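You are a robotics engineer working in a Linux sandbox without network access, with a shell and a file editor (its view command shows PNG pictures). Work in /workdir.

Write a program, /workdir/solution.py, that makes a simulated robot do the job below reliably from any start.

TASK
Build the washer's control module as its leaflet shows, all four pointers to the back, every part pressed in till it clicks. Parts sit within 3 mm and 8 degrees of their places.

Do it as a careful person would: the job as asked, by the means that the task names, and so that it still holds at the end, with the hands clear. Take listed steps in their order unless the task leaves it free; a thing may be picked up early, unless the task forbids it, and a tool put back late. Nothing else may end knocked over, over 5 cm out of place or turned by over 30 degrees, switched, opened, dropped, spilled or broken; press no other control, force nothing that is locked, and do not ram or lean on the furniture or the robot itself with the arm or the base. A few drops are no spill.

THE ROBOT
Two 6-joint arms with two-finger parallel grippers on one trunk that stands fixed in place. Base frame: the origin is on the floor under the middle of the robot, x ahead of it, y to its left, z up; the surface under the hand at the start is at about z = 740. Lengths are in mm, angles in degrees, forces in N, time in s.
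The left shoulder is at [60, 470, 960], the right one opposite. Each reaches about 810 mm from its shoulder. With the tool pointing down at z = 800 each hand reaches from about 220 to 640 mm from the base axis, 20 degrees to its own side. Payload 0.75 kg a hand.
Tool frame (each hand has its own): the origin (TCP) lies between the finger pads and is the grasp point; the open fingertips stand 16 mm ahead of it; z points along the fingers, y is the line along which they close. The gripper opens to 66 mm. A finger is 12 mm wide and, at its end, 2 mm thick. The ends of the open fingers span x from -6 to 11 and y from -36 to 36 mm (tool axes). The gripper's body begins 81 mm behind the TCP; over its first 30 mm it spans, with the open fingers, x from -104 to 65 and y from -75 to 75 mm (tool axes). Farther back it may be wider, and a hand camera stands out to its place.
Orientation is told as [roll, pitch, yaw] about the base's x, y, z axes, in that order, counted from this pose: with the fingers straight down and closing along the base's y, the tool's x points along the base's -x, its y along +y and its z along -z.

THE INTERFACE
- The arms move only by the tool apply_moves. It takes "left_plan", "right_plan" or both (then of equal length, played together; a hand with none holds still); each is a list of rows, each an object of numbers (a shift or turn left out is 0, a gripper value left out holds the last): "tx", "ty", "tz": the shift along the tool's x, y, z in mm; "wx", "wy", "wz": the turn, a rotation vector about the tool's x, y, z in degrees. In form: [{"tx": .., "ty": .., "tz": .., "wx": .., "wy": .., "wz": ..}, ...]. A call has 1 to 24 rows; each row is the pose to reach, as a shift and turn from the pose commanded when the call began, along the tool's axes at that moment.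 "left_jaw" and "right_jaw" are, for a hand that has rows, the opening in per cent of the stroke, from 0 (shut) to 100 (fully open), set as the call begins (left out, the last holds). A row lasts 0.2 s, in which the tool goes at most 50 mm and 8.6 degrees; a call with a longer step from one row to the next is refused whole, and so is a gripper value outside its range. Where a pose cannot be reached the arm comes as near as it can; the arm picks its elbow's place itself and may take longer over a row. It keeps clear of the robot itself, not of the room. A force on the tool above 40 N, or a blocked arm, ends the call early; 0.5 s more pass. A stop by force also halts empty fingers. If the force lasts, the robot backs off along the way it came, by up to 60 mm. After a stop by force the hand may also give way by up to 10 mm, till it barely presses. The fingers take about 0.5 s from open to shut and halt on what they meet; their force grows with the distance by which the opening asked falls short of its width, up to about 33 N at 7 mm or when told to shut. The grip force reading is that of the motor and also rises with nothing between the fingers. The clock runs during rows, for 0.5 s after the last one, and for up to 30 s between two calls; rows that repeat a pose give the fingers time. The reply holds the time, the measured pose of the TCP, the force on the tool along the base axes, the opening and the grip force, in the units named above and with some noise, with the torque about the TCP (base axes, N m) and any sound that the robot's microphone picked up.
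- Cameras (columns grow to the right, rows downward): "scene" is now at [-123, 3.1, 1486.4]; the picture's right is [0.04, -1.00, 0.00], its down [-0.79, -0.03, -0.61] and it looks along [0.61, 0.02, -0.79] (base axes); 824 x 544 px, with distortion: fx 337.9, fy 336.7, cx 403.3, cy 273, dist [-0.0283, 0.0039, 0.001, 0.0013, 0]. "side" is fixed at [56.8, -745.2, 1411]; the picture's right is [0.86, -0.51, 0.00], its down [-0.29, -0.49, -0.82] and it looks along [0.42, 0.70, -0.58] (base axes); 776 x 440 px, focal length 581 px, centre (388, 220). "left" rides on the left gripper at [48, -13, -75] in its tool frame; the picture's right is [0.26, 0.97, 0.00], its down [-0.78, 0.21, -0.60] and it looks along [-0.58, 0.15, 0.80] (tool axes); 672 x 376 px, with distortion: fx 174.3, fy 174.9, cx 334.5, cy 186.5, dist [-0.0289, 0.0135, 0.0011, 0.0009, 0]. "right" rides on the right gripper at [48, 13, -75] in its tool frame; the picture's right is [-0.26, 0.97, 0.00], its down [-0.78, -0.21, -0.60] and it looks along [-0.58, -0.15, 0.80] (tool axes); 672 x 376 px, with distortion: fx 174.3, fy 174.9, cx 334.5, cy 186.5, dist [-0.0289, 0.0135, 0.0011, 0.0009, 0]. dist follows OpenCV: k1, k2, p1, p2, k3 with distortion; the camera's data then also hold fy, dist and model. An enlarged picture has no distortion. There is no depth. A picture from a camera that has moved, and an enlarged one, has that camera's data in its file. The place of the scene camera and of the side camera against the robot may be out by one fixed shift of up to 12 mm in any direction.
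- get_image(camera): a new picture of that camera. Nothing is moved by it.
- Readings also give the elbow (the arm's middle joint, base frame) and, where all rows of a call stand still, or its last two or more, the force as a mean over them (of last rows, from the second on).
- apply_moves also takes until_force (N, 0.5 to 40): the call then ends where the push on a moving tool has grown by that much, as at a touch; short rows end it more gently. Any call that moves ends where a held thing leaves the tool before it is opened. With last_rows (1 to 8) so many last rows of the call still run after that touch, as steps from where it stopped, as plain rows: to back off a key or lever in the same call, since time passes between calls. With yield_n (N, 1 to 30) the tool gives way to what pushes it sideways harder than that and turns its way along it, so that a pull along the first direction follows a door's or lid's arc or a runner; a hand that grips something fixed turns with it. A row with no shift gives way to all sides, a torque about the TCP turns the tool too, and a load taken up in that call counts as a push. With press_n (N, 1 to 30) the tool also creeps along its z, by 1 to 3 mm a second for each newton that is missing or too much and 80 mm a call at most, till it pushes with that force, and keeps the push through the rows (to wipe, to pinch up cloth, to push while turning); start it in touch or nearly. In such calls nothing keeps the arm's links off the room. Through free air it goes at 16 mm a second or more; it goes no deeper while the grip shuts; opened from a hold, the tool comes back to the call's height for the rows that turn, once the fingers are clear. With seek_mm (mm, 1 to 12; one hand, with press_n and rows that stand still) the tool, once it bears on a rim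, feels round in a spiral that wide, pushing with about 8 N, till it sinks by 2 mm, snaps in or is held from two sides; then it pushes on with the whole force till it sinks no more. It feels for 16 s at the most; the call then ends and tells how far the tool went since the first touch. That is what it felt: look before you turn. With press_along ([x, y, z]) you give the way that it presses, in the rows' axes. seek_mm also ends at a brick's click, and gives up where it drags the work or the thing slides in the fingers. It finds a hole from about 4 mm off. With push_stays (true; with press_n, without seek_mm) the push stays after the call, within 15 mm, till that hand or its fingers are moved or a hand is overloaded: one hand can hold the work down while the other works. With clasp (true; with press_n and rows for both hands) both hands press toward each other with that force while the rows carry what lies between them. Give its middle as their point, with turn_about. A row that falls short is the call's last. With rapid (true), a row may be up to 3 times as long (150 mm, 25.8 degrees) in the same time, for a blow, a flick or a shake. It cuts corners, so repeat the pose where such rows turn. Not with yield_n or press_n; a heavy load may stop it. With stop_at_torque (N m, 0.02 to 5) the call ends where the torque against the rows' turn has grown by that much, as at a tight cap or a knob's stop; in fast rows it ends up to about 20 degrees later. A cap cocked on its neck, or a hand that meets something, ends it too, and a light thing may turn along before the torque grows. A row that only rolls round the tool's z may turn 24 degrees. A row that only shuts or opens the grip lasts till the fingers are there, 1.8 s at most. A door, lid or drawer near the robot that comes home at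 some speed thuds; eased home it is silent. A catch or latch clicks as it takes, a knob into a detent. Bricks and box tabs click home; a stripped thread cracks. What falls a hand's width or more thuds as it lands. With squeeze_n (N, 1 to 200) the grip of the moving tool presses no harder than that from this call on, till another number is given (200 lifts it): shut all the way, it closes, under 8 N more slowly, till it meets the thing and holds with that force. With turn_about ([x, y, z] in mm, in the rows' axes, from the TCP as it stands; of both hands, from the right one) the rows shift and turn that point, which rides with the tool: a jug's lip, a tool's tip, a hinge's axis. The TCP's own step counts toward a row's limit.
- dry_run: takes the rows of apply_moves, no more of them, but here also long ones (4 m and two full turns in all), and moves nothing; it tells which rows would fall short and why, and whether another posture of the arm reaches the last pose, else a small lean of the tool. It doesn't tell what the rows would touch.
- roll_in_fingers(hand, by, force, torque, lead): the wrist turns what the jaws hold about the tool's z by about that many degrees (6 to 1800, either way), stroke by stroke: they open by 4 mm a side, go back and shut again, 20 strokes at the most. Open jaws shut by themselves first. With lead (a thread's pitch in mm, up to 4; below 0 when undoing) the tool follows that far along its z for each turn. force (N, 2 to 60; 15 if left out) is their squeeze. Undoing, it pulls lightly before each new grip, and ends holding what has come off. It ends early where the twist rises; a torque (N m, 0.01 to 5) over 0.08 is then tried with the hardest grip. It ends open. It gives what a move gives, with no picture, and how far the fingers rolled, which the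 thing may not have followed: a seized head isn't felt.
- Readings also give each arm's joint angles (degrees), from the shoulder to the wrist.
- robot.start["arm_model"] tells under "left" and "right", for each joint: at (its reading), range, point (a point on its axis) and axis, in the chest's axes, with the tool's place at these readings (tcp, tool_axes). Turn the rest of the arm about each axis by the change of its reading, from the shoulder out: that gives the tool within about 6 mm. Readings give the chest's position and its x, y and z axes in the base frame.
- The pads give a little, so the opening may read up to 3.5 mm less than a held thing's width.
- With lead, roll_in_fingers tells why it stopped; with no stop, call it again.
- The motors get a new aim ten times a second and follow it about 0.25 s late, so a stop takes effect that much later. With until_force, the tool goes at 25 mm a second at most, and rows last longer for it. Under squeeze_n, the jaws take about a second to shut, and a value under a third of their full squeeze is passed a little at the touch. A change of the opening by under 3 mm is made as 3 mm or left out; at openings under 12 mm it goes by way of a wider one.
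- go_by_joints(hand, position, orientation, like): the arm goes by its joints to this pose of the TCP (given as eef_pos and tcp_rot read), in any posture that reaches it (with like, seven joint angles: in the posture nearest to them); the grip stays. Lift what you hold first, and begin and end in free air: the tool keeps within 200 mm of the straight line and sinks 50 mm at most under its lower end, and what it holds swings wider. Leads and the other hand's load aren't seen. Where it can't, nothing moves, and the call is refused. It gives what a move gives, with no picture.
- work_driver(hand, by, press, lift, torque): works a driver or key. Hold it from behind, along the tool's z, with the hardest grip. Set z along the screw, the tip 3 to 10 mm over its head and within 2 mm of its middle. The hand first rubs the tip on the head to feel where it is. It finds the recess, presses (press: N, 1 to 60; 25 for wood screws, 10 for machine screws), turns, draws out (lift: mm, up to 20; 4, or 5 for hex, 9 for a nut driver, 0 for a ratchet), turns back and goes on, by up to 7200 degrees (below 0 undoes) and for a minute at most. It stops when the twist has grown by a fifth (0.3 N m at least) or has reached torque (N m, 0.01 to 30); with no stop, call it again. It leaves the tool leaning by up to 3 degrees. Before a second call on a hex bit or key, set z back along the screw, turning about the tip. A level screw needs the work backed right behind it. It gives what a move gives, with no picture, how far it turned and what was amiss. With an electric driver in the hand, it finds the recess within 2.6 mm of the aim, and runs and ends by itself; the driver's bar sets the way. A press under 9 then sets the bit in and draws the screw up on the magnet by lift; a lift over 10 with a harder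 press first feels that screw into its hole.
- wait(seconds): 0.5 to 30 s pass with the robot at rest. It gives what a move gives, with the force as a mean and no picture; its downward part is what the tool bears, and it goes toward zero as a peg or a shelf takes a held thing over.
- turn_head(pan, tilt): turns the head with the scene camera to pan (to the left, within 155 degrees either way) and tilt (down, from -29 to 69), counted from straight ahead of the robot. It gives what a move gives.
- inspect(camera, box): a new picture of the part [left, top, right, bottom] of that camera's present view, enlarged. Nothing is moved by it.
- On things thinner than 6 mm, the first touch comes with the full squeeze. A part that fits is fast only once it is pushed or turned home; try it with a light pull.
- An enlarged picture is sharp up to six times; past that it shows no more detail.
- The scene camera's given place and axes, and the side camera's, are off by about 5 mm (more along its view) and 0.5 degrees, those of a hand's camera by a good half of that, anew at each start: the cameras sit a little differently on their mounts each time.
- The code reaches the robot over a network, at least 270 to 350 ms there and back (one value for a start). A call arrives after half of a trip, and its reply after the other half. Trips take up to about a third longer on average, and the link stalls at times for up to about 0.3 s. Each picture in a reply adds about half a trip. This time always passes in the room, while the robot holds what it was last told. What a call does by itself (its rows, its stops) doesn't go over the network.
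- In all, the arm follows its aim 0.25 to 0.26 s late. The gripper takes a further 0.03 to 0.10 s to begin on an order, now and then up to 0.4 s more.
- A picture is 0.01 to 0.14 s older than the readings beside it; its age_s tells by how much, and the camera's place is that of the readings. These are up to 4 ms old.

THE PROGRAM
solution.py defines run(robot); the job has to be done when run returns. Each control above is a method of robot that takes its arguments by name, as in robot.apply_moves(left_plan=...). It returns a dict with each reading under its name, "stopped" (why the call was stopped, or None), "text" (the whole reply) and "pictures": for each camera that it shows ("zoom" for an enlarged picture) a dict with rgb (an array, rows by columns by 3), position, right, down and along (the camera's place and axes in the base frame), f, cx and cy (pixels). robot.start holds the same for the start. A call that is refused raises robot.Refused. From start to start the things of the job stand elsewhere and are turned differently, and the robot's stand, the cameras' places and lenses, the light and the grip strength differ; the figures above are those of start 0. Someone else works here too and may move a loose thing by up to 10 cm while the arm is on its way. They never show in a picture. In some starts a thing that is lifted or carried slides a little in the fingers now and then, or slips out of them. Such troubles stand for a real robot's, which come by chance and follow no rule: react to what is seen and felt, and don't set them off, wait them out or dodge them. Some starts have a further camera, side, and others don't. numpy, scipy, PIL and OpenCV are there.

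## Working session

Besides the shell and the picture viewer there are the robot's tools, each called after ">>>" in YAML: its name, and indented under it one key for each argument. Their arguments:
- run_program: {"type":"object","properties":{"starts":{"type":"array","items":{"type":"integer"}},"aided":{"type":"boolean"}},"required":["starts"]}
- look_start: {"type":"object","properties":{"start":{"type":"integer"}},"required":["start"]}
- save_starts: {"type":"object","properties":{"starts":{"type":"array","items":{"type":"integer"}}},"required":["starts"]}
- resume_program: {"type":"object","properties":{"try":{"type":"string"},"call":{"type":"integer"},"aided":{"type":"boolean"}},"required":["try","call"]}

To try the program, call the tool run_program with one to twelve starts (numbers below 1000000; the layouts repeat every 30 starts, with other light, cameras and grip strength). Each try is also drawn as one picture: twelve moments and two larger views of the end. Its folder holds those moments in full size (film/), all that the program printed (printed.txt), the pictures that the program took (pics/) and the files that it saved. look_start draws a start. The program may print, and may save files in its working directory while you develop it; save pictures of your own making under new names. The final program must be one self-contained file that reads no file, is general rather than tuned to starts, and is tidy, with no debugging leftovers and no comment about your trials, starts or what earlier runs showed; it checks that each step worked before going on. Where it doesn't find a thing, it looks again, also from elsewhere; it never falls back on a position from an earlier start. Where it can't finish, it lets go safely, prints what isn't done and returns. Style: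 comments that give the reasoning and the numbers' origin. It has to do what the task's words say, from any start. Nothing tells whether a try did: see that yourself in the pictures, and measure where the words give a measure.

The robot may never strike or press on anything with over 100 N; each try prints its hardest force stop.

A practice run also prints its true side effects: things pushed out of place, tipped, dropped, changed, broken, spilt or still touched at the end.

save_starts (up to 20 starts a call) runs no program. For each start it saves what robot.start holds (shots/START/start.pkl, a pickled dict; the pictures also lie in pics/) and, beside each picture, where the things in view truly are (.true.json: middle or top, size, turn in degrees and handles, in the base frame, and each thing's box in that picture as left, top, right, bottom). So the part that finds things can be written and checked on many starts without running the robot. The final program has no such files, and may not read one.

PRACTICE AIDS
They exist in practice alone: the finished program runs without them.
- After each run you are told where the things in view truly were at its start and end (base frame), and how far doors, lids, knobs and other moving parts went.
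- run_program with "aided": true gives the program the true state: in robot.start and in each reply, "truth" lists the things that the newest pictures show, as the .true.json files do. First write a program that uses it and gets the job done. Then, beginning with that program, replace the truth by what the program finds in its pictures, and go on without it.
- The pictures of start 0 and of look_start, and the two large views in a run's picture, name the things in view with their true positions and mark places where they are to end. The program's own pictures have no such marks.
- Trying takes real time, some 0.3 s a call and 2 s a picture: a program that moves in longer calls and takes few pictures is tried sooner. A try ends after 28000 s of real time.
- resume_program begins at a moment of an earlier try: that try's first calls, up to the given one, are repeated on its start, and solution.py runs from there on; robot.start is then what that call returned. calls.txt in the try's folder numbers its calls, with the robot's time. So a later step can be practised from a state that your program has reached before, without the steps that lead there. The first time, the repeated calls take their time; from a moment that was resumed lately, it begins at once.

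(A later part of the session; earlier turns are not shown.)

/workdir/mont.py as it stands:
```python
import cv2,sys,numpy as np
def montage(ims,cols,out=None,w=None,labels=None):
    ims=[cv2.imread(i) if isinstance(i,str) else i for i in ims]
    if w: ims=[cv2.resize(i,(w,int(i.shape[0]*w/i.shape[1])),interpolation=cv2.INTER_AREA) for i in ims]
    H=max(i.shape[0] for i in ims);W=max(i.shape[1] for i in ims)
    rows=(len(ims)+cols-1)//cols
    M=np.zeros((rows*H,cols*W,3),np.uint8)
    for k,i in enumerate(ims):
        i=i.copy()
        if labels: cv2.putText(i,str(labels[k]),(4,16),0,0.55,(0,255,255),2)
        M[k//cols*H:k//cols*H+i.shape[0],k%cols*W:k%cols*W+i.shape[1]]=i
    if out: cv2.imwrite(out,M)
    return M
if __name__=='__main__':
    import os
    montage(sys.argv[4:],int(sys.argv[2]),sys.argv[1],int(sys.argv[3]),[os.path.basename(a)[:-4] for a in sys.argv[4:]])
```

```bash
cd /workdir; cat src/a_geo.py src/b_shape.py src/d_view.py core.py
```

```text
import itertools

import cv2
import numpy as np
from scipy.spatial import ConvexHull
from scipy.spatial.transform import Rotation

# ---------------------------------------------------------------------------------------------
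# Poses. All are 4 x 4 matrices, in mm; angles are in degrees unless a name says otherwise.
# ---------------------------------------------------------------------------------------------

EX, EY, EZ = np.eye(3)
TOOL_DOWN = np.diag([-1.0, 1.0, -1.0])  # the tool's axes at roll, pitch and yaw 0


def unit(v):
    v = np.asarray(v, float)
    return v / np.maximum(np.linalg.norm(v, axis=-1, keepdims=True), 1e-12)


def rot(vector):
    """The rotation matrix of a rotation vector."""
    return cv2.Rodrigues(np.radians(np.asarray(vector, float)))[0]


def turn_of(matrix):
    """The rotation vector of a rotation matrix or pose."""
    return np.degrees(Rotation.from_matrix(matrix[:3, :3]).as_rotvec())


def pose(rotation=None, place=(0, 0, 0)):
    T = np.eye(4)
    if rotation is not None:
        T[:3, :3] = rotation
    T[:3, 3] = place
    return T


def shift(x, y=0.0, z=0.0):
    return pose(None, x if np.ndim(x) else (x, y, z))


def spin(angle):
    return pose(rot(EZ * angle))


def inverse(T):
    return pose(T[:3, :3].T, -T[:3, :3].T @ T[:3, 3])


def apply(T, points):
    return np.asarray(points, float) @ T[:3, :3].T + T[:3, 3]


def nudge(six):
    """The pose of a small motion: three shifts, then a rotation vector."""
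    return pose(rot(six[3:]), six[:3])


def motion_of(T):
    return np.r_[T[:3, 3], turn_of(T)]


def angle_between(a, b):
    return np.degrees(np.arccos(np.clip(unit(a) @ unit(b), -1, 1)))


def heading(v):
    return np.degrees(np.arctan2(v[1], v[0]))


def wrap(angle):
    return (angle + 180.0) % 360.0 - 180.0


def distance(A, B):
    """How far apart two poses are: mm and degrees."""
    return np.linalg.norm(A[:3, 3] - B[:3, 3]), np.linalg.norm(turn_of(inverse(A) @ B))


# ---------------------------------------------------------------------------------------------
# Shapes: sets of convex solids, with the edges that show in a picture.
# ---------------------------------------------------------------------------------------------

class Shape:
    """Solids hide edges and keep the hand out; edges are what is fitted to pictures."""

    def __init__(self):
        self.solids = []  # (corners, planes, colour)
        self.rows = []    # per edge: both ends, both faces' normals, rounding, smooth, weight
        self._edges = None

    def line(self, a, b, first, second=None, radius=0.0, smooth=False, weight=1.0):
        second = first if second is None else second
        self.rows.append(np.r_[a, b, first, second, radius, smooth, weight])

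    def outline(self, points, first=EZ, weight=1.0):
        """A closed line that is drawn on, or cut into, a face."""
        for a, b in zip(points, np.roll(points, -1, 0)):
            self.line(a, b, first, weight=weight)

    def solid(self, corners, colour):
        planes = np.unique(np.round(ConvexHull(corners).equations, 4), axis=0)
        self.solids.append((np.asarray(corners, float), planes, colour))

    def box(self, x, y, low, high, length, width, colour, radius=0.0, weight=1.0):
        """A box around (x, y). A rounded one is an inner box with the radius laid around it."""
        middle = np.array([x, y, (low + high) / 2])
        half = np.array([length, width, high - low]) / 2
        signs = np.array(list(itertools.product((-1, 1), repeat=3)))
        self.solid(middle + signs * half, colour)
        axes = np.eye(3)
        for k in range(3 if weight else 0):
            along, one, other = axes[k], axes[k - 1], axes[k - 2]
            for a, b in itertools.product((-1, 1), repeat=2):
                centre = middle + (a * one + b * other) * (half - radius)
                reach = along * (half - radius)
                self.line(centre - reach, centre + reach, a * one, b * other, radius, False, weight)

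    def cone(self, x, y, low, high, foot, top, colour, sides=20, rims=(1.0, 1.0), weight=1.0):
        """An upright cylinder or cone; rims are the weights of its lower and upper circle."""
        angles = np.arange(sides) * 2 * np.pi / sides
        ring = np.c_[np.cos(angles), np.sin(angles), np.zeros(sides)]
        below, above = ring * foot + (x, y, low), ring * top + (x, y, high)
        self.solid(np.r_[below, above], colour)
        faces = unit(unit(ring + np.roll(ring, -1, 0)) * (high - low) + EZ * (foot - top))
        for k in range(sides):
            self.line(below[k - 1], below[k], faces[k - 1], -EZ, weight=weight * rims[0])
            self.line(above[k - 1], above[k], faces[k - 1], EZ, weight=weight * rims[1])
            self.line(below[k], above[k], faces[k - 1], faces[k], smooth=True, weight=weight)

    def add(self, other, T, weight=1.0):
        R = T[:3, :3]
        for corners, planes, colour in other.solids:
            normals = planes[:, :3] @ R.T
            self.solids.append((apply(T, corners),
                                np.c_[normals, planes[:, 3] - normals @ T[:3, 3]], colour))
        if weight and other.rows:
            e = other.edges
            self.rows += list(np.c_[apply(T, e[:, 0:3]), apply(T, e[:, 3:6]), e[:, 6:9] @ R.T,
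                                    e[:, 9:12] @ R.T, e[:, 12:14], e[:, 14] * weight])
        return self

    @property
    def edges(self):
        if self._edges is None or len(self._edges) != len(self.rows):
            self._edges = np.array(self.rows).reshape(-1, 15)
        return self._edges

    @property
    def corners(self):
        return np.vstack([solid[0] for solid in self.solids])

    def hides(self, points, eye, margin=-0.12):
        """Which points a solid hides from the eye; a margin grows or shrinks the solids."""
        hidden = np.zeros(len(points), bool)
        rays = eye - points
        for _, planes, _ in self.solids:
            outside = points @ planes[:, :3].T + planes[:, 3] - margin
            rate = rays @ planes[:, :3].T
            cross = -outside / np.where(np.abs(rate) < 1e-9, 1e-9, rate)
            enter = np.where(rate < 0, cross, 0).max(1).clip(0)
            leave = np.where(rate >= 0, cross, 1).min(1).clip(None, 1)
            hidden |= enter < leave
        return hidden


def rectangle(x, y, z, length, width):
    return np.array([(x + a * length / 2, y + b * width / 2, z)
                     for a, b in ((-1, -1), (1, -1), (1, 1), (-1, 1))])


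def circle(x, y, z, radius, sides=12):
    angles = np.arange(sides) * 2 * np.pi / sides
    return np.c_[x + radius * np.cos(angles), y + radius * np.sin(angles), np.full(sides, z)]


# ---------------------------------------------------------------------------------------------
# Pictures, and fitting shapes to them by their edges.
# ---------------------------------------------------------------------------------------------

class View:
    """A picture without distortion. T is the camera's pose: x right, y down, z along."""

    def __init__(self, picture):
        self.rgb = np.ascontiguousarray(picture["rgb"])
        self.f, self.centre = float(picture["f"]), np.array([picture["cx"], picture["cy"]], float)
        axes = np.c_[picture["right"], picture["down"], picture["along"]]
        self.T = pose(Rotation.from_matrix(axes).as_matrix(), picture["position"])
        self.height, self.width = self.rgb.shape[:2]
        if picture.get("dist") is not None:
            K = np.array([[self.f, 0, self.centre[0]],
                          [0, picture.get("fy", self.f), self.centre[1]], [0, 0, 1]])
            plain = K.copy()
            plain[1, 1] = self.f
            self.rgb = cv2.undistort(self.rgb, K, np.asarray(picture["dist"], float), None, plain)
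        self.image = cv2.GaussianBlur(self.rgb.astype(np.float32), (0, 0), 0.8)

    def pixels(self, points):
        """Where points, given in the camera's axes, lie in the picture."""
        return points[..., :2] / np.maximum(points[..., 2:], 1.0) * self.f + self.centre

    def project(self, points):
        return self.pixels(apply(inverse(self.T), points))

    def inside(self, uv, border=0):
        return ((uv[..., 0] >= border) & (uv[..., 0] < self.width - 1 - border)
                & (uv[..., 1] >= border) & (uv[..., 1] < self.height - 1 - border))

    def rays(self, uv):
        flat = (np.asarray(uv, float) - self.centre) / self.f
        return unit(np.concatenate([flat, np.ones_like(flat[..., :1])], -1)) @ self.T[:3, :3].T

    def on_level(self, uv, z):
        rays = self.rays(uv)
        return self.T[:3, 3] + rays * ((z - self.T[2, 3]) / rays[..., 2:])

    def colours(self, uv):
        uv = uv.astype(np.float32).reshape(len(uv), -1, 2)
        return cv2.remap(self.image, uv[..., 0], uv[..., 1], cv2.INTER_LINEAR,
                         borderMode=cv2.BORDER_REPLICATE)


def edge_points(edges, index, along, eye):
    """Points on edges, moved out over the rounding: to the outline, or to the crease's middle."""
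    e = edges[index]
    points = e[:, 0:3] + along[:, None] * (e[:, 3:6] - e[:, 0:3])
    way = unit(e[:, 3:6] - e[:, 0:3])
    sight = eye - points
    middle = unit(e[:, 6:9] + e[:, 9:12])
    across = unit(np.cross(way, sight))
    across *= np.where((across * middle).sum(1) < 0, -1, 1)[:, None]
    outline = ((e[:, 6:9] * sight).sum(1) > 0) != ((e[:, 9:12] * sight).sum(1) > 0)
    return points + e[:, 12:13] * np.where(outline[:, None], across, middle), way, outline


class Samples:
    """Points along those edges of a shape at pose T that a view shows.

    Covers are (shape, pose, margin) of other things that may stand in the way."""

    def __init__(self, view, shape, T, covers=(), spacing=5.0, limit=900):
        edges = shape.edges
        to_camera = inverse(view.T) @ T
        self.eye = eye = inverse(to_camera)[:3, 3]
        sight = unit(eye - (edges[:, 0:3] + edges[:, 3:6]) / 2)
        first, second = (edges[:, 6:9] * sight).sum(1), (edges[:, 9:12] * sight).sum(1)
        shown = np.where(edges[:, 13] > 0, (first > 0) != (second > 0), (first > 0) | (second > 0))
        ends = apply(to_camera, edges[:, :6].reshape(-1, 2, 3))
        shown &= (edges[:, 14] > 0) & (ends[..., 2].max(1) > 20)
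        ends[..., 2] = ends[..., 2].clip(20)
        length = np.linalg.norm(np.diff(view.pixels(ends), axis=1)[:, 0], axis=1)
        count = np.where(shown, np.round(length / spacing + 0.2), 0).clip(0, 300).astype(int)
        index = np.repeat(np.arange(len(edges)), count)
        along = (np.arange(len(index)) - np.repeat(np.cumsum(count) - count, count) + 0.5)
        along = along / count[index]
        points, way, outline = edge_points(edges, index, along, eye)
        seen = apply(to_camera, points)
        keep = np.flatnonzero(view.inside(view.pixels(seen), 4) & (seen[:, 2] > 20))
        keep = keep[::1 + len(keep) // (2 * limit)]
        keep = keep[~shape.hides(points[keep] + 0.3 * unit(eye - points[keep])
                                 + edges[index[keep], 12:13] * unit(eye - points[keep]) * 2, eye)]
        for other, where, margin in covers:
            into = inverse(where) @ T
            keep = keep[~other.hides(apply(into, points[keep]), apply(into, eye), margin)]
        self.index, self.along, self.outline = index[keep], along[keep], outline[keep]
        self.points, self.way, self.weight = points[keep], way[keep], edges[self.index, 14]

    def place(self, view, T, points=None):
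        """The samples' pixels and the unit normals of their edges there."""
        to_camera = inverse(view.T) @ T
        points = self.points if points is None else points
        uv = view.pixels(apply(to_camera, points))
        tangent = unit(view.pixels(apply(to_camera, points + 0.1 * self.way)) - uv)
        return uv, np.c_[-tangent[:, 1], tangent[:, 0]]

    def slopes(self, view, T, normals):
        """How the samples move along their normals per mm and per degree of the shape's motion."""
        to_camera = inverse(view.T) @ T
        p = apply(to_camera, self.points)
        push = np.c_[normals, -(normals * p[:, :2]).sum(1) / p[:, 2]] * (view.f / p[:, 2:])
        push = push @ to_camera[:3, :3]
        return np.c_[push, np.cross(self.points, push) * np.pi / 180]


class Profiles:
    """The colour steps that cross each sample's normal within a reach in pixels."""

    def __init__(self, view, uv, normals, reach):
        steps = np.arange(-reach - 2, reach + 3, dtype=float)
        line = uv[:, None] + steps[:, None] * normals[:, None]
        aside = np.c_[normals[:, 1], -normals[:, 0]][:, None]
        colour = sum(view.colours(line + k * aside) for k in (-2, 0, 2)) / 3
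        step = np.linalg.norm(colour[:, 2:] - colour[:, :-2], axis=2) / 2
        before, here, after = step[:, :-2], step[:, 1:-1], step[:, 2:]
        peak = (here > before) & (here >= after) & view.inside(line[:, 2:-2], 1)
        bend = np.minimum(before - 2 * here + after, -1e-6)
        self.offset = steps[2:-2] + np.clip((before - after) / (2 * bend), -0.5, 0.5)
        # A step counts against the light where it lies, so that dark things have edges too.
        contrast = here / (1.5 + 0.02 * colour[:, 2:-2].mean(2))
        self.strength = np.where(peak, contrast ** 2 / (1 + contrast ** 2), 0) \
            * (1 + 0.15 * np.log1p(contrast))

    def nearest(self, moved, width):
        """For each sample, the offset and the worth of the best step near where it now lies."""
        worth = self.strength * np.exp(-0.5 * ((self.offset - moved[:, None]) / width) ** 2)
        best = worth.argmax(1)
        rows = np.arange(len(best))
        return self.offset[rows, best], worth[rows, best]


def draw(view, shape, T, covers=(), image=None, colour=(0, 255, 255)):  # DEV
    image = view.rgb[..., ::-1].copy() if image is None else image  # DEV
    s = Samples(view, shape, T, covers, 4.0, 4000)  # DEV
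    for u, v in s.place(view, T)[0]:  # DEV
        cv2.circle(image, (int(round(u * 8)), int(round(v * 8))), 5, colour, -1, cv2.LINE_AA, 3)  # DEV
    return image  # DEV


def direction_maps(view, blur):
    """Eight maps of how strongly the picture has an edge of each direction at each place."""
    dx = cv2.Sobel(view.image, cv2.CV_32F, 1, 0) / 8
    dy = cv2.Sobel(view.image, cv2.CV_32F, 0, 1) / 8
    xx, yy, xy = (dx * dx).sum(2), (dy * dy).sum(2), (dx * dy).sum(2)
    contrast = (xx + yy) / (2.0 + 0.03 * view.image.mean(2)) ** 2
    strength = contrast / (1 + contrast)
    angle = 0.5 * np.arctan2(2 * xy, xx - yy)
    spread = np.ones((2 * int(blur) + 1,) * 2, np.uint8)
    maps = [strength * np.cos(angle - k * np.pi / 8) ** 8 for k in range(8)]
    maps = np.array([cv2.GaussianBlur(cv2.dilate(m.astype(np.float32), spread), (0, 0), blur)
                     for m in maps])
    return maps - 0.7 * maps.mean(0)  # clutter has edges of all directions, and earns little


def slide(view, shape, guesses, reach, covers=(), stride=3):
    """Slides the edges of each guessed pose over the picture. Returns (score, pose), best first."""
    maps = direction_maps(view, stride * 0.7)
    reach = int(reach // stride * stride)
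    maps = np.pad(maps, ((0, 0), (reach, reach), (reach, reach)))
    found = []
    for T in guesses:
        samples = Samples(view, shape, T, covers, 7.0, 250)
        if len(samples.points) < 12:
            continue
        uv, normals = samples.place(view, T)
        kinds = np.round(np.arctan2(normals[:, 1], normals[:, 0]) / (np.pi / 8)).astype(int) % 8
        total = sum(w * maps[k, v:v + 2 * reach + 1:stride, u:u + 2 * reach + 1:stride]
                    for (u, v), k, w in zip(np.round(uv).astype(int), kinds, samples.weight))
        row, column = np.unravel_index(total.argmax(), total.shape)
        before, after = view.rays([uv.mean(0), uv.mean(0) + np.array([column, row]) * stride - reach])
        swing = rot(np.degrees(np.cross(before, after)))  # a slide is a turn about the camera
        eye = view.T[:3, 3]
        found.append((total.max() / samples.weight.sum(), pose(swing, eye - swing @ eye) @ T))
    return sorted(found, key=lambda item: -item[0])


def fit(views, shape, T, spread, covers=(), widths=(8, 5, 3, 2, 1.5), prior=None):
    """Moves a shape until its edges lie on the pictures' edges.

    spread is the doubt in the prior pose (T, if none is given): six standard deviations along and
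    about the shape's own axes, or their covariance. Returns the pose, the share of the edges that
    the pictures bear out, and the covariance that is left."""
    prior = T if prior is None else prior
    spread = np.asarray(spread, float)
    trust = np.diag(spread ** -2.0) if spread.ndim == 1 else np.linalg.inv(spread)
    share, normal = 0.0, trust
    for width in widths:
        parts = []
        for view in views:
            samples = Samples(view, shape, T, covers)
            if len(samples.points) >= 5:
                uv, normals = samples.place(view, T)
                parts.append((samples.slopes(view, T, normals), samples.weight,
                              Profiles(view, uv, normals, int(3 * width) + 1)))
        if not parts:
            return T, 0.0, np.linalg.inv(trust)
        slopes = np.vstack([part[0] for part in parts])
        weight = np.concatenate([part[1] for part in parts])
        off, step = motion_of(inverse(prior) @ T), np.zeros(6)
        for _ in range(5):
            matches = [profiles.nearest(rows @ step, width) for rows, _, profiles in parts]
            offset, worth = (np.concatenate(column) for column in zip(*matches))
            miss = offset - slopes @ step
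            # Neighbouring samples err together: about five count as one measurement.
            w = weight * worth / (1 + (miss / (0.6 * width)) ** 2) / (5 * (0.5 * width) ** 2)
            normal = trust + slopes.T @ (slopes * w[:, None])
            step = np.linalg.solve(normal, slopes.T @ (w * offset) - trust @ off)
        T = T @ nudge(step)
        share = (weight * worth.clip(0, 1)).sum() / weight.sum()
    return T, share, np.linalg.inv(normal)


import glob,os,pickle
_here=os.path.dirname(os.path.abspath(__file__))
for _f in sorted(glob.glob(_here+'/src/[a-y]_*.py')):
    exec(compile(open(_f).read(),_f,'exec'))
np.set_printoptions(precision=2,suppress=True,linewidth=160)
from mont import montage
def load(f):
    p=pickle.load(open(f+'.pkl','rb')); p['rgb']=cv2.imread(f+'.png')[...,::-1].copy(); v=View(p); v.meta=p; v.name=os.path.basename(f); return v
```

```bash
cd /workdir; cat ba2.py; cat cal.py; cat exp.py; cat lst.py; ls shots/0 shots/0/pics runs/005_start0 runs/006_start0 runs/007_start2
```

```text
from ba import *
def blades(s,p):
    for k in(-1,1):
        y=k*p['pp']/2; L=p['pl']
        s.box(0,y,-L+p['tp'],0,p['bw'],p['bt'],'g',weight=0.5)
        s.solid(np.r_[rectangle(0,y,-L+p['tp'],p['bw'],p['bt']),rectangle(0,y,-L,p['bw']*.5,p['bt']*.4)],'g')
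        s.outline(rectangle(0,y,-L,p['bw']*.5,p['bt']*.4),-EZ,.5)
def plug(p):
    s=Shape(); s.box(0,0,0,p['h'],p['l'],p['w'],'c',p['r']); blades(s,p); return s
def clip(p):
    s=Shape(); s.box(0,0,0,p['ph'],p['l'],p['w'],'c',p['r']); s.box(0,0,p['ph']-1,p['h'],p['kl'],p['kw'],'c',p['r']); blades(s,p); return s
def knob(p):
    s=Shape(); s.cone(0,0,0,p['h0'],p['r0'],p['r1'],'w',32,rims=(.3,.5)); s.cone(0,0,p['h0'],p['h'],p['r1'],p['r2'],'w',32,rims=(0,1))
    s.box((p['a']+p['b'])/2,0,p['h'],p['h']+.3,p['b']-p['a'],p['pw'],'r'); return s
def lying(x,y,z,az,h,narrow=False):
    "z axis (top end) toward az"
    R=rot([0,0,az])@rot([0,90,0])@(rot([0,0,90]) if narrow else np.eye(3))
    return pose(R,np.array([x,y,z])-R[:,2]*h/2)
def search(v,sh,mk,h):
    best=[]
    for sc,T1 in slide(v,sh,[mk(a) for a in range(0,360,10)],150,stride=5)[:6]:
        r=fit([v],sh,T1,[6,6,6,4,4,4],widths=(10,8,6,4,3,2)); best.append(r)
    return max(best,key=lambda r:r[1])[0]
R='runs/005_start0/'
B=dict(bw=4.5,bt=1.2,tp=2)
if __name__=='__main__':
  jobs=[('rel',plug,dict(B,h=20,l=16,w=20,r=.8,pp=10,pl=8),lambda a:lying(500,268,762,a,20),['rel0','rel1'],['w']),
  ('jum',plug,dict(B,h=15,l=12,w=15,r=.8,pp=7,pl=7),lambda a:lying(336,236,759,a,15),['jum0','jum1'],['w']),
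  ('fus',plug,dict(B,h=17,l=10,w=15,r=.8,pp=7,pl=7),lambda a:lying(370,289,759,a,17),['fus0','fus1'],['w']),
  ('bk',plug,dict(B,h=11,l=13,w=18,r=1.5,pp=7,pl=7),lambda a:lying(360,185,760,a,11),['bk0'],['w','l']),
  ('dis',plug,dict(B,h=13,l=20,w=28,r=.8,pp=12,pl=8),lambda a:shift(335,53,762)@spin(a),['dis0','dis1'],['w']),
  ('clip',clip,dict(B,h=17,ph=3,l=26,w=14,kl=11,kw=12,r=.6,pp=7,pl=7),lambda a:lying(350,-167,762,a,12,True),['clip0','clip1'],['l']),
  ('clipb',clip,dict(B,h=17,ph=3,l=26,w=14,kl=11,kw=12,r=.6,pp=7,pl=7),lambda a:lying(368,-73,762,a,12,True),['clipb0','clipb1'],['l']),
  ('kn',knob,dict(h0=17,h=18.5,r0=10.5,r1=10,r2=9,a=.5,b=9,pw=2),lambda a:shift(375,-219,755)@spin(a),['kn0','kn1'],['r0']),
  ('dial',knob,dict(h0=17,h=18.5,r0=19,r1=18.5,r2=17.5,a=3,b=17,pw=2),lambda a:shift(429,-364,755)@spin(a),['dial0','dial1'],['r0'])]
  ims=[]
  for key,build,P,mk,names,fixed in jobs:
    vs=[load(R+n) for n in names]; Ts=[search(v,build(P),mk,0) for v in vs]; print(key)
    P,Ts=ba(build,P,[k for k in P if k not in fixed],vs,Ts,(6,5,4,3,3,2,2,1.5),1.0)
    ims+=[draw(v,build(P),T) for v,T in zip(vs,Ts)]
  montage(ims,4,'tmp/m.png',490)
from ba import *
import dev
from scipy.optimize import least_squares
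R='runs/005_start0/'
names={'h':'h1 h3 hl0 hl1 hR0 hR1 hr0 hr1','m':'m0 m1 m2 m3 ml0 ml1 mr1','k':'k0 k1 k2 k3 kl0 kl1 kr0 kr1'}
obs={'left':[],'right':[]}
for k in names:
    P,Ts=pickle.load(open(f'tmp/ba_{k}.pkl','rb'))
    for n,T in zip(names[k].split(),Ts):
        v=load(R+n); h=v.meta['cam']; r=v.meta['read']
        if n=='hl1': continue
        Tt=pose(dev.rpy2R(r[h+'_tcp_rot']),r[h+'_eef_pos'])
        obs[h].append((k,n,np.array(r[h+'_joint angles']),inverse(Tt)@v.T,inverse(v.T)@T,Tt))
true={'m':shift(556,200,763),'k':shift(556,-260,763)}
def frames(h,q):
    s=dev.SIDE[h]; out=[]
    Rm=rot([0,0,s*q[0]]); p=np.array([60,-470*s,960.]); out.append((p,s*EZ)); out.append((p,Rm[:,1]))
    Rm=Rm@rot([0,q[1],0]); p=p+Rm@[59.55,0,300]; out.append((p,Rm[:,1]))
    Rm=Rm@rot([0,q[3]-90,0]); p=p+Rm@[300,0,0]; out.append((p,s*Rm[:,0]))
    Rm=Rm@rot([s*q[4],0,0]); out.append((p,Rm[:,1])); Rm=Rm@rot([0,q[5],0]); out.append((p,s*Rm[:,0]))
    return out,Rm@rot([s*q[6],0,0])
def torques(h,q):
    f,Rm=frames(h,q); 
    ms=[(0.79,(f[1][0]+f[2][0])/2+ (f[2][0]-f[1][0])*.2,2),(0.75,(f[2][0]+f[3][0])/2+(f[3][0]-f[2][0])*.1,3),(0.8,f[3][0]+Rm@[110,0,15],6)]
    return np.array([sum(m*np.cross(c-p,[0,0,-9.81e-3])@a for m,c,n in ms if j<n) for j,(p,a) in enumerate(f)])
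def model(h,x,q):
    t=torques(h,q); d=x[:6]+x[6:12]*t+x[18:24]*np.tanh(t/0.03); qq=q.copy(); qq[[0,1,3,4,5,6]]+=d
    return dev.fk(h,qq)@nudge(x[12:18])
for h in obs:
  for label,sig in(('off+mount',np.r_[[3]*6,[1e-3]*6,3,3,3,.4,.4,.4,[1e-3]*6]),('+sag',np.r_[[3]*6,[3]*6,3,3,3,.4,.4,.4,[1e-3]*6]),('+free mount',np.r_[[3]*6,[3]*6,10,10,10,3,3,3,[1e-3]*6]),('+lash',np.r_[[3]*6,[3]*6,3,3,3,.4,.4,.4,[1]*6])):
    def res(x,raw=False):
        true['h']=shift(520+x[24],-30+x[25],751+x[26])@spin(x[27]); r=[]
        for k,n,q,C,O,Tt in obs[h]:
            e=motion_of(inverse(true[k])@model(h,x,q)@C@O); r.append(e if raw else e/[.5,.5,.5,.1,.1,.1])
        return np.array(r) if raw else np.r_[np.ravel(r),x[:24]/sig,x[24:]/[5,5,1,1]]
    x=least_squares(res,np.zeros(28)).x; print(h,label,'rms',np.sqrt((res(x,True)**2).mean(0))); print('   ',x[:6],x[6:12],x[12:18],x[18:24],x[24:])
  for k,n,q,C,O,Tt in obs[h]:
    print(n,q,torques(h,q),motion_of(inverse(Tt)@true[k]@inverse(O)@inverse(C)))
def run(robot):
    d=D(robot); L=[]
    np.set_printoptions(precision=2,suppress=True,linewidth=200,formatter={'float':lambda x:f'{x:6.2f}'})
    def absolute(h,T):
        d.last=robot.go_by_joints(hand=h,position=T[:3,3].tolist(),orientation=R2rpy(T[:3,:3]).tolist(),like=ik(h,T).tolist()); d.cmd[h]=T
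    absolute('right',tool([480,-130,850],0,42,180))
    absolute('left',tool([480,130,850],0,42,180))
    q0={h:ik(h,d.cmd[h]) for h in SIDE}; I=[0,1,3,4,5,6]
    def seq(ds):
        plan={}
        for h in SIDE:
            rows=[]
            for dq in ds:
                e=inv(d.cmd[h])@fk(h,q0[h]+dq); rows.append(dict(zip(('tx','ty','tz','wx','wy','wz'),map(float,np.r_[e[:3,3],lg(e[:3,:3])]))))
            plan[h+'_plan']=rows; d.cmd[h]=fk(h,q0[h]+ds[-1])
        d.last=robot.apply_moves(**plan)
        print(ds[-1][I],'|',*[(np.array(d.last[h+'_joint angles'])-q0[h])[I] for h in SIDE],d.pose('left')[:3,3])
    for j,st in((0,.1),(3,.2),(4,.2),(5,.2),(6,.2)):
        for a in list(range(1,9))+list(range(7,-1,-1)):
            dq=np.zeros(7); dq[j]=a*st; seq([dq])
        print()
import json,glob,sys,pickle
for s in sys.argv[1:]:
    seen={}
    for f in sorted(glob.glob(f'shots/{s}/pics/*.true.json')):
        for t in json.load(open(f))['things']:
            seen[(t['name'],tuple(t['centre']))]=t
    d=pickle.load(open(f'shots/{s}/start.pkl','rb'))
    print('START',s,list(d['pictures']),d['pictures']['scene']['position'],d['pictures']['scene']['f'],d['pictures']['left']['f'],d['left_eef_pos'],d['right_eef_pos'])
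    for k in sorted(seen):
        t=seen[k]; print('  ',t['name'],t['centre'],t['size'],t['yaw'],t['tilt'],t['foot_top_z'],{a:b for a,b in t.items() if a not in('name','centre','size','yaw','tilt','foot_top_z','box')})
runs/005_start0:
bk0.pkl
bk0.png
bk1.pkl
bk1.png
calls.txt
clip0.pkl
clip0.png
clip1.pkl
clip1.png
clipb0.pkl
clipb0.png
clipb1.pkl
clipb1.png
dial0.pkl
dial0.png
dial1.pkl
dial1.png
dis0.pkl
dis0.png
dis1.pkl
dis1.png
film
film.png
fus0.pkl
fus0.png
fus1.pkl
fus1.png
gk0.pkl
gk0.png
h1.pkl
h1.png
h3.pkl
h3.png
hR0.pkl
hR0.png
hR1.pkl
hR1.png
hl0.pkl
hl0.png
hl1.pkl
hl1.png
hr0.pkl
hr0.png
hr1.pkl
hr1.png
jum0.pkl
jum0.png
jum1.pkl
jum1.png
k0.pkl
k0.png
k1.pkl
k1.png
k2.pkl
k2.png
k3.pkl
k3.png
kl0.pkl
kl0.png
kl1.pkl
kl1.png
kn0.pkl
kn0.png
kn1.pkl
kn1.png
kr0.pkl
kr0.png
kr1.pkl
kr1.png
m0.pkl
m0.png
m1.pkl
m1.png
m2.pkl
m2.png
m3.pkl
m3.png
ml0.pkl
ml0.png
ml1.pkl
ml1.png
mr1.pkl
mr1.png
pics
printed.txt
rel0.pkl
rel0.png
rel1.pkl
rel1.png
s_h.pkl
s_h.png
s_k.pkl
s_k.png
s_m.pkl
s_m.png
s_n1.pkl
s_n1.png
s_n2.pkl
s_n2.png
s_n3.pkl
s_n3.png
solution.py

runs/006_start0:
calls.txt
film
film.png
fr.pkl
g0.pkl
g0.png
g1.pkl
g1.png
g2.pkl
g2.png
g3.pkl
g3.png
g4.pkl
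g4.png
g5.pkl
g5.png
m0.pkl
m0.png
m1.pkl
m1.png
m2.pkl
m2.png
own0.pkl
own0.png
pics
printed.txt
solution.py

runs/007_start2:
calls.txt
film
film.png
pics
printed.txt
solution.py

shots/0:
pics
start.pkl

shots/0/pics:
000_left.json
000_left.png
000_left.true.json
000_right.json
000_right.png
000_right.true.json
000_scene.json
000_scene.png
000_scene.true.json
000_side.json
000_side.png
000_side.true.json
```

View /workdir/start0/pics/000_scene.png

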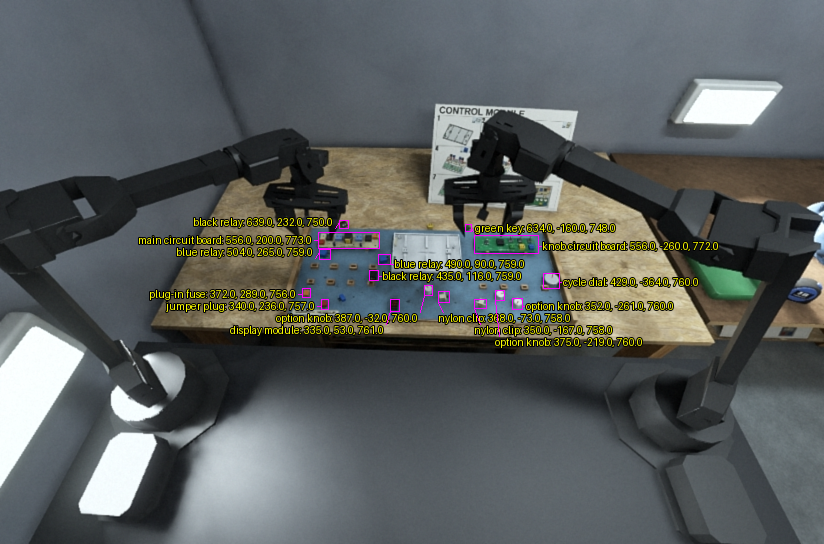

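View /workdir/start0/pics/000_side.png

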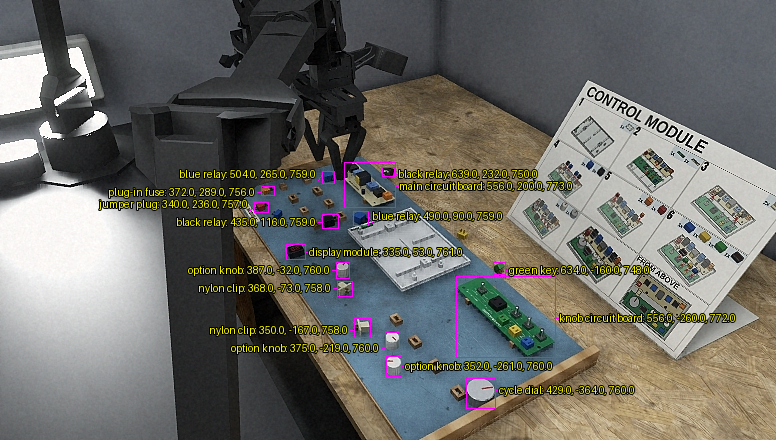

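```bash
cd /workdir; ls tmp runs/00{2,3,4}*/ runs/003_start0/pics | head -120; cat all.txt | head -60
```

```text
runs/002_start1/:
pics

runs/003_start0/:
calls.txt
film
film.png
pics
printed.txt
solution.py

runs/003_start0/pics:
000_left.json
000_left.png
000_right.json
000_right.png
000_scene.json
000_scene.png
000_side.json
000_side.png
002_scene.json
002_scene.png
003_zoom.json
003_zoom.png
004_zoom.json
004_zoom.png
005_zoom.json
005_zoom.png
006_zoom.json
006_zoom.png
007_zoom.json
007_zoom.png
008_zoom.json
008_zoom.png
009_zoom.json
009_zoom.png
010_zoom.json
010_zoom.png
011_zoom.json
011_zoom.png
013_zoom.json
013_zoom.png
014_zoom.json
014_zoom.png
015_zoom.json
015_zoom.png
016_zoom.json
016_zoom.png
017_zoom.json
017_zoom.png
018_zoom.json
018_zoom.png
019_zoom.json
019_zoom.png

runs/004_start0/:
calls.txt
film
film.png
im001.pkl
im001.png
im002.pkl
im002.png
im003.pkl
im003.png
im004.pkl
im004.png
im005.pkl
im005.png
im006.pkl
im006.png
im007.pkl
im007.png
im008.pkl
im008.png
im009.pkl
im009.png
im010.pkl
im010.png
im011.pkl
im011.png
pics
printed.txt
solution.py

tmp:
ba_h.pkl
ba_k.pkl
ba_m.pkl
m.png
m2.png
mh.png
mk.png
mm.png
START 0 ['scene', 'right', 'left', 'side'] [-123.     3.1 1486.4] 337.9 174.3 [358.9, 215.2, 998.2] [334.2, -115.8, 1040.9]
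   black relay [435.0, 116.0, 759.0] [20.0, 16.0, 28.0] -97.0 90 [751.0, 767.0] {}
   black relay [639.0, 232.0, 750.0] [20.0, 16.0, 28.0] -58.0 61 [736.0, 764.0] {}
   blue relay [490.0, 90.0, 759.0] [20.0, 16.0, 28.0] -159.0 90 [751.0, 767.0] {}
   blue relay [504.0, 265.0, 759.0] [20.0, 16.0, 28.0] 170.0 90 [751.0, 767.0] {}
   cycle dial [429.0, -364.0, 760.0] [38.0, 38.0, 19.0] -112.0 0 [751.0, 770.0] {}
   display module [335.0, 53.0, 761.0] [28.0, 20.0, 21.0] -4.0 0 [751.0, 772.0] {}
   green key [634.0, -160.0, 748.0] [18.0, 13.0, 18.0] -82.0 53 [736.0, 761.0] {}
   jumper plug [340.0, 236.0, 757.0] [15.0, 12.0, 22.0] -84.0 90 [751.0, 763.0] {}
   knob circuit board [556.0, -260.0, 772.0] [176.0, 54.0, 22.0] -90.0 0 [761.0, 783.0] {}
   main circuit board [556.0, 200.0, 773.0] [176.0, 54.0, 24.0] -90.0 0 [761.0, 785.0] {}
   nylon clip [350.0, -167.0, 758.0] [14.0, 26.0, 24.0] -19.0 94 [750.0, 766.0] {}
   nylon clip [368.0, -73.0, 758.0] [14.0, 26.0, 24.0] 99.0 94 [750.0, 766.0] {}
   option knob [352.0, -261.0, 760.0] [21.0, 21.0, 19.0] 57.0 0 [751.0, 770.0] {}
   option knob [375.0, -219.0, 760.0] [21.0, 21.0, 19.0] -175.0 0 [751.0, 770.0] {}
   option knob [387.0, -32.0, 760.0] [21.0, 21.0, 19.0] -58.0 0 [751.0, 770.0] {}
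   plug-in fuse [372.0, 289.0, 756.0] [15.0, 10.0, 24.0] -90.0 90 [751.0, 761.0] {}
START 1 ['scene', 'right', 'left', 'side'] [-114.2   23.1 1503.9] 437.3 174.3 [359.4, 213.9, 1042.4] [345.5, -77.0, 981.7]
   black relay [437.0, 120.0, 759.0] [20.0, 16.0, 28.0] -160.0 90 [751.0, 767.0] {}
   black relay [516.0, 299.0, 759.0] [20.0, 16.0, 28.0] -159.0 90 [751.0, 767.0] {}
   blue relay [529.0, 460.0, 748.0] [20.0, 16.0, 28.0] 168.0 90 [740.0, 756.0] {}
   blue relay [586.0, 331.0, 759.0] [20.0, 16.0, 28.0] -124.0 90 [751.0, 767.0] {}
   cycle dial [441.0, -254.0, 760.0] [38.0, 38.0, 19.0] -134.0 0 [751.0, 770.0] {}
   display module [458.0, 176.0, 761.0] [28.0, 20.0, 21.0] 171.0 0 [751.0, 772.0] {}
   green key [458.0, -193.0, 757.0] [18.0, 13.0, 18.0] -115.0 90 [751.0, 764.0] {}
   jumper plug [499.0, 32.0, 757.0] [15.0, 12.0, 22.0] -114.0 90 [751.0, 763.0] {}
   knob circuit board [656.0, -160.0, 772.0] [176.0, 54.0, 22.0] -90.0 0 [761.0, 783.0] {}
   main circuit board [656.0, 300.0, 773.0] [176.0, 54.0, 24.0] -90.0 0 [761.0, 785.0] {}
   nylon clip [415.0, 32.0, 758.0] [14.0, 26.0, 24.0] 15.0 94 [750.0, 766.0] {}
   nylon clip [579.0, -147.0, 758.0] [14.0, 26.0, 24.0] 138.0 94 [750.0, 766.0] {}
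   option knob [498.0, 99.0, 760.0] [21.0, 21.0, 19.0] 88.0 0 [751.0, 770.0] {}
   option knob [502.0, 173.0, 760.0] [21.0, 21.0, 19.0] -143.0 0 [751.0, 770.0] {}
   option knob [531.0, -71.0, 760.0] [21.0, 21.0, 19.0] -179.0 0 [751.0, 770.0] {}
   plug-in fuse [492.0, 368.0, 756.0] [15.0, 10.0, 24.0] 13.0 90 [751.0, 761.0] {}
START 2 ['scene', 'right', 'left', 'side'] [-122.4   33.6 1495.9] 355.3 174.3 [374.9, 185.9, 1020.3] [339.0, -102.2, 1039.1]
   black relay [365.0, 266.0, 759.0] [20.0, 16.0, 28.0] -163.0 90 [751.0, 767.0] {}
   black relay [373.0, 217.0, 759.0] [20.0, 16.0, 28.0] 123.0 90 [751.0, 767.0] {}
   blue relay [325.0, 352.0, 759.0] [20.0, 16.0, 28.0] 13.0 90 [751.0, 767.0] {}
   blue relay [339.0, 27.0, 759.0] [20.0, 16.0, 28.0] -41.0 90 [751.0, 767.0] {}
   cycle dial [482.0, -240.0, 760.0] [38.0, 38.0, 19.0] 37.0 0 [751.0, 770.0] {}
   display module [436.0, 391.0, 761.0] [28.0, 20.0, 21.0] -108.0 90 [751.0, 771.0] {}
   green key [419.0, 153.0, 757.0] [18.0, 13.0, 18.0] 36.0 90 [751.0, 764.0] {}
   jumper plug [410.0, 26.0, 757.0] [15.0, 12.0, 22.0] 57.0 90 [751.0, 763.0] {}
   knob circuit board [556.0, -160.0, 772.0] [176.0, 54.0, 22.0] -90.0 0 [761.0, 783.0] {}
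   main circuit board [556.0, 300.0, 773.0] [176.0, 54.0, 24.0] -90.0 0 [761.0, 785.0] {}
   nylon clip [321.0, -22.0, 758.0] [14.0, 26.0, 24.0] 52.0 94 [750.0, 766.0] {}
   nylon clip [358.0, -49.0, 758.0] [14.0, 26.0, 24.0] 144.0 94 [750.0, 766.0] {}
   option knob [324.0, -187.0, 760.0] [21.0, 21.0, 19.0] -10.0 0 [751.0, 770.0] {}
   option knob [476.0, -145.0, 760.0] [21.0, 21.0, 19.0] -14.0 0 [751.0, 770.0] {}
   option knob [500.0, -86.0, 760.0] [21.0, 21.0, 19.0] 51.0 0 [751.0, 770.0] {}
   plug-in fuse [486.0, 191.0, 756.0] [15.0, 10.0, 24.0] -159.0 90 [751.0, 761.0] {}
START 3 ['scene', 'right', 'left', 'side'] [-117.9   14.  1494.8] 377.6 174.3 [351.7, 226.9, 1083.3] [330.9, -126.2, 1044.7]
   black relay [312.0, 18.0, 759.0] [20.0, 16.0, 28.0] -6.0 90 [751.0, 767.0] {}
   black relay [636.0, 417.0, 750.0] [20.0, 16.0, 28.0] -91.0 61 [736.0, 764.0] {}
   blue relay [314.0, 375.0, 759.0] [20.0, 16.0, 28.0] 68.0 90 [751.0, 767.0] {}
   blue relay [321.0, 250.0, 759.0] [20.0, 16.0, 28.0] -21.0 90 [751.0, 767.0] {}
   cycle dial [312.0, 105.0, 760.0] [38.0, 38.0, 19.0] 84.0 0 [751.0, 770.0] {}
   display module [420.0, 258.0, 761.0] [28.0, 20.0, 21.0] 31.0 0 [751.0, 772.0] {}
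   green key [348.0, -165.0, 757.0] [18.0, 13.0, 18.0] -71.0 90 [751.0, 764.0] {}
   jumper plug [354.0, 77.0, 757.0] [15.0, 12.0, 22.0] -94.0 90 [751.0, 763.0] {}
```

```bash
cd /workdir; python mont.py tmp/m.png 2 824 runs/005_start0/s_h.png runs/005_start0/s_m.png runs/005_start0/s_k.png runs/005_start0/s_n1.png runs/005_start0/s_n2.png runs/005_start0/s_n3.png
```

```text
(no output)
```

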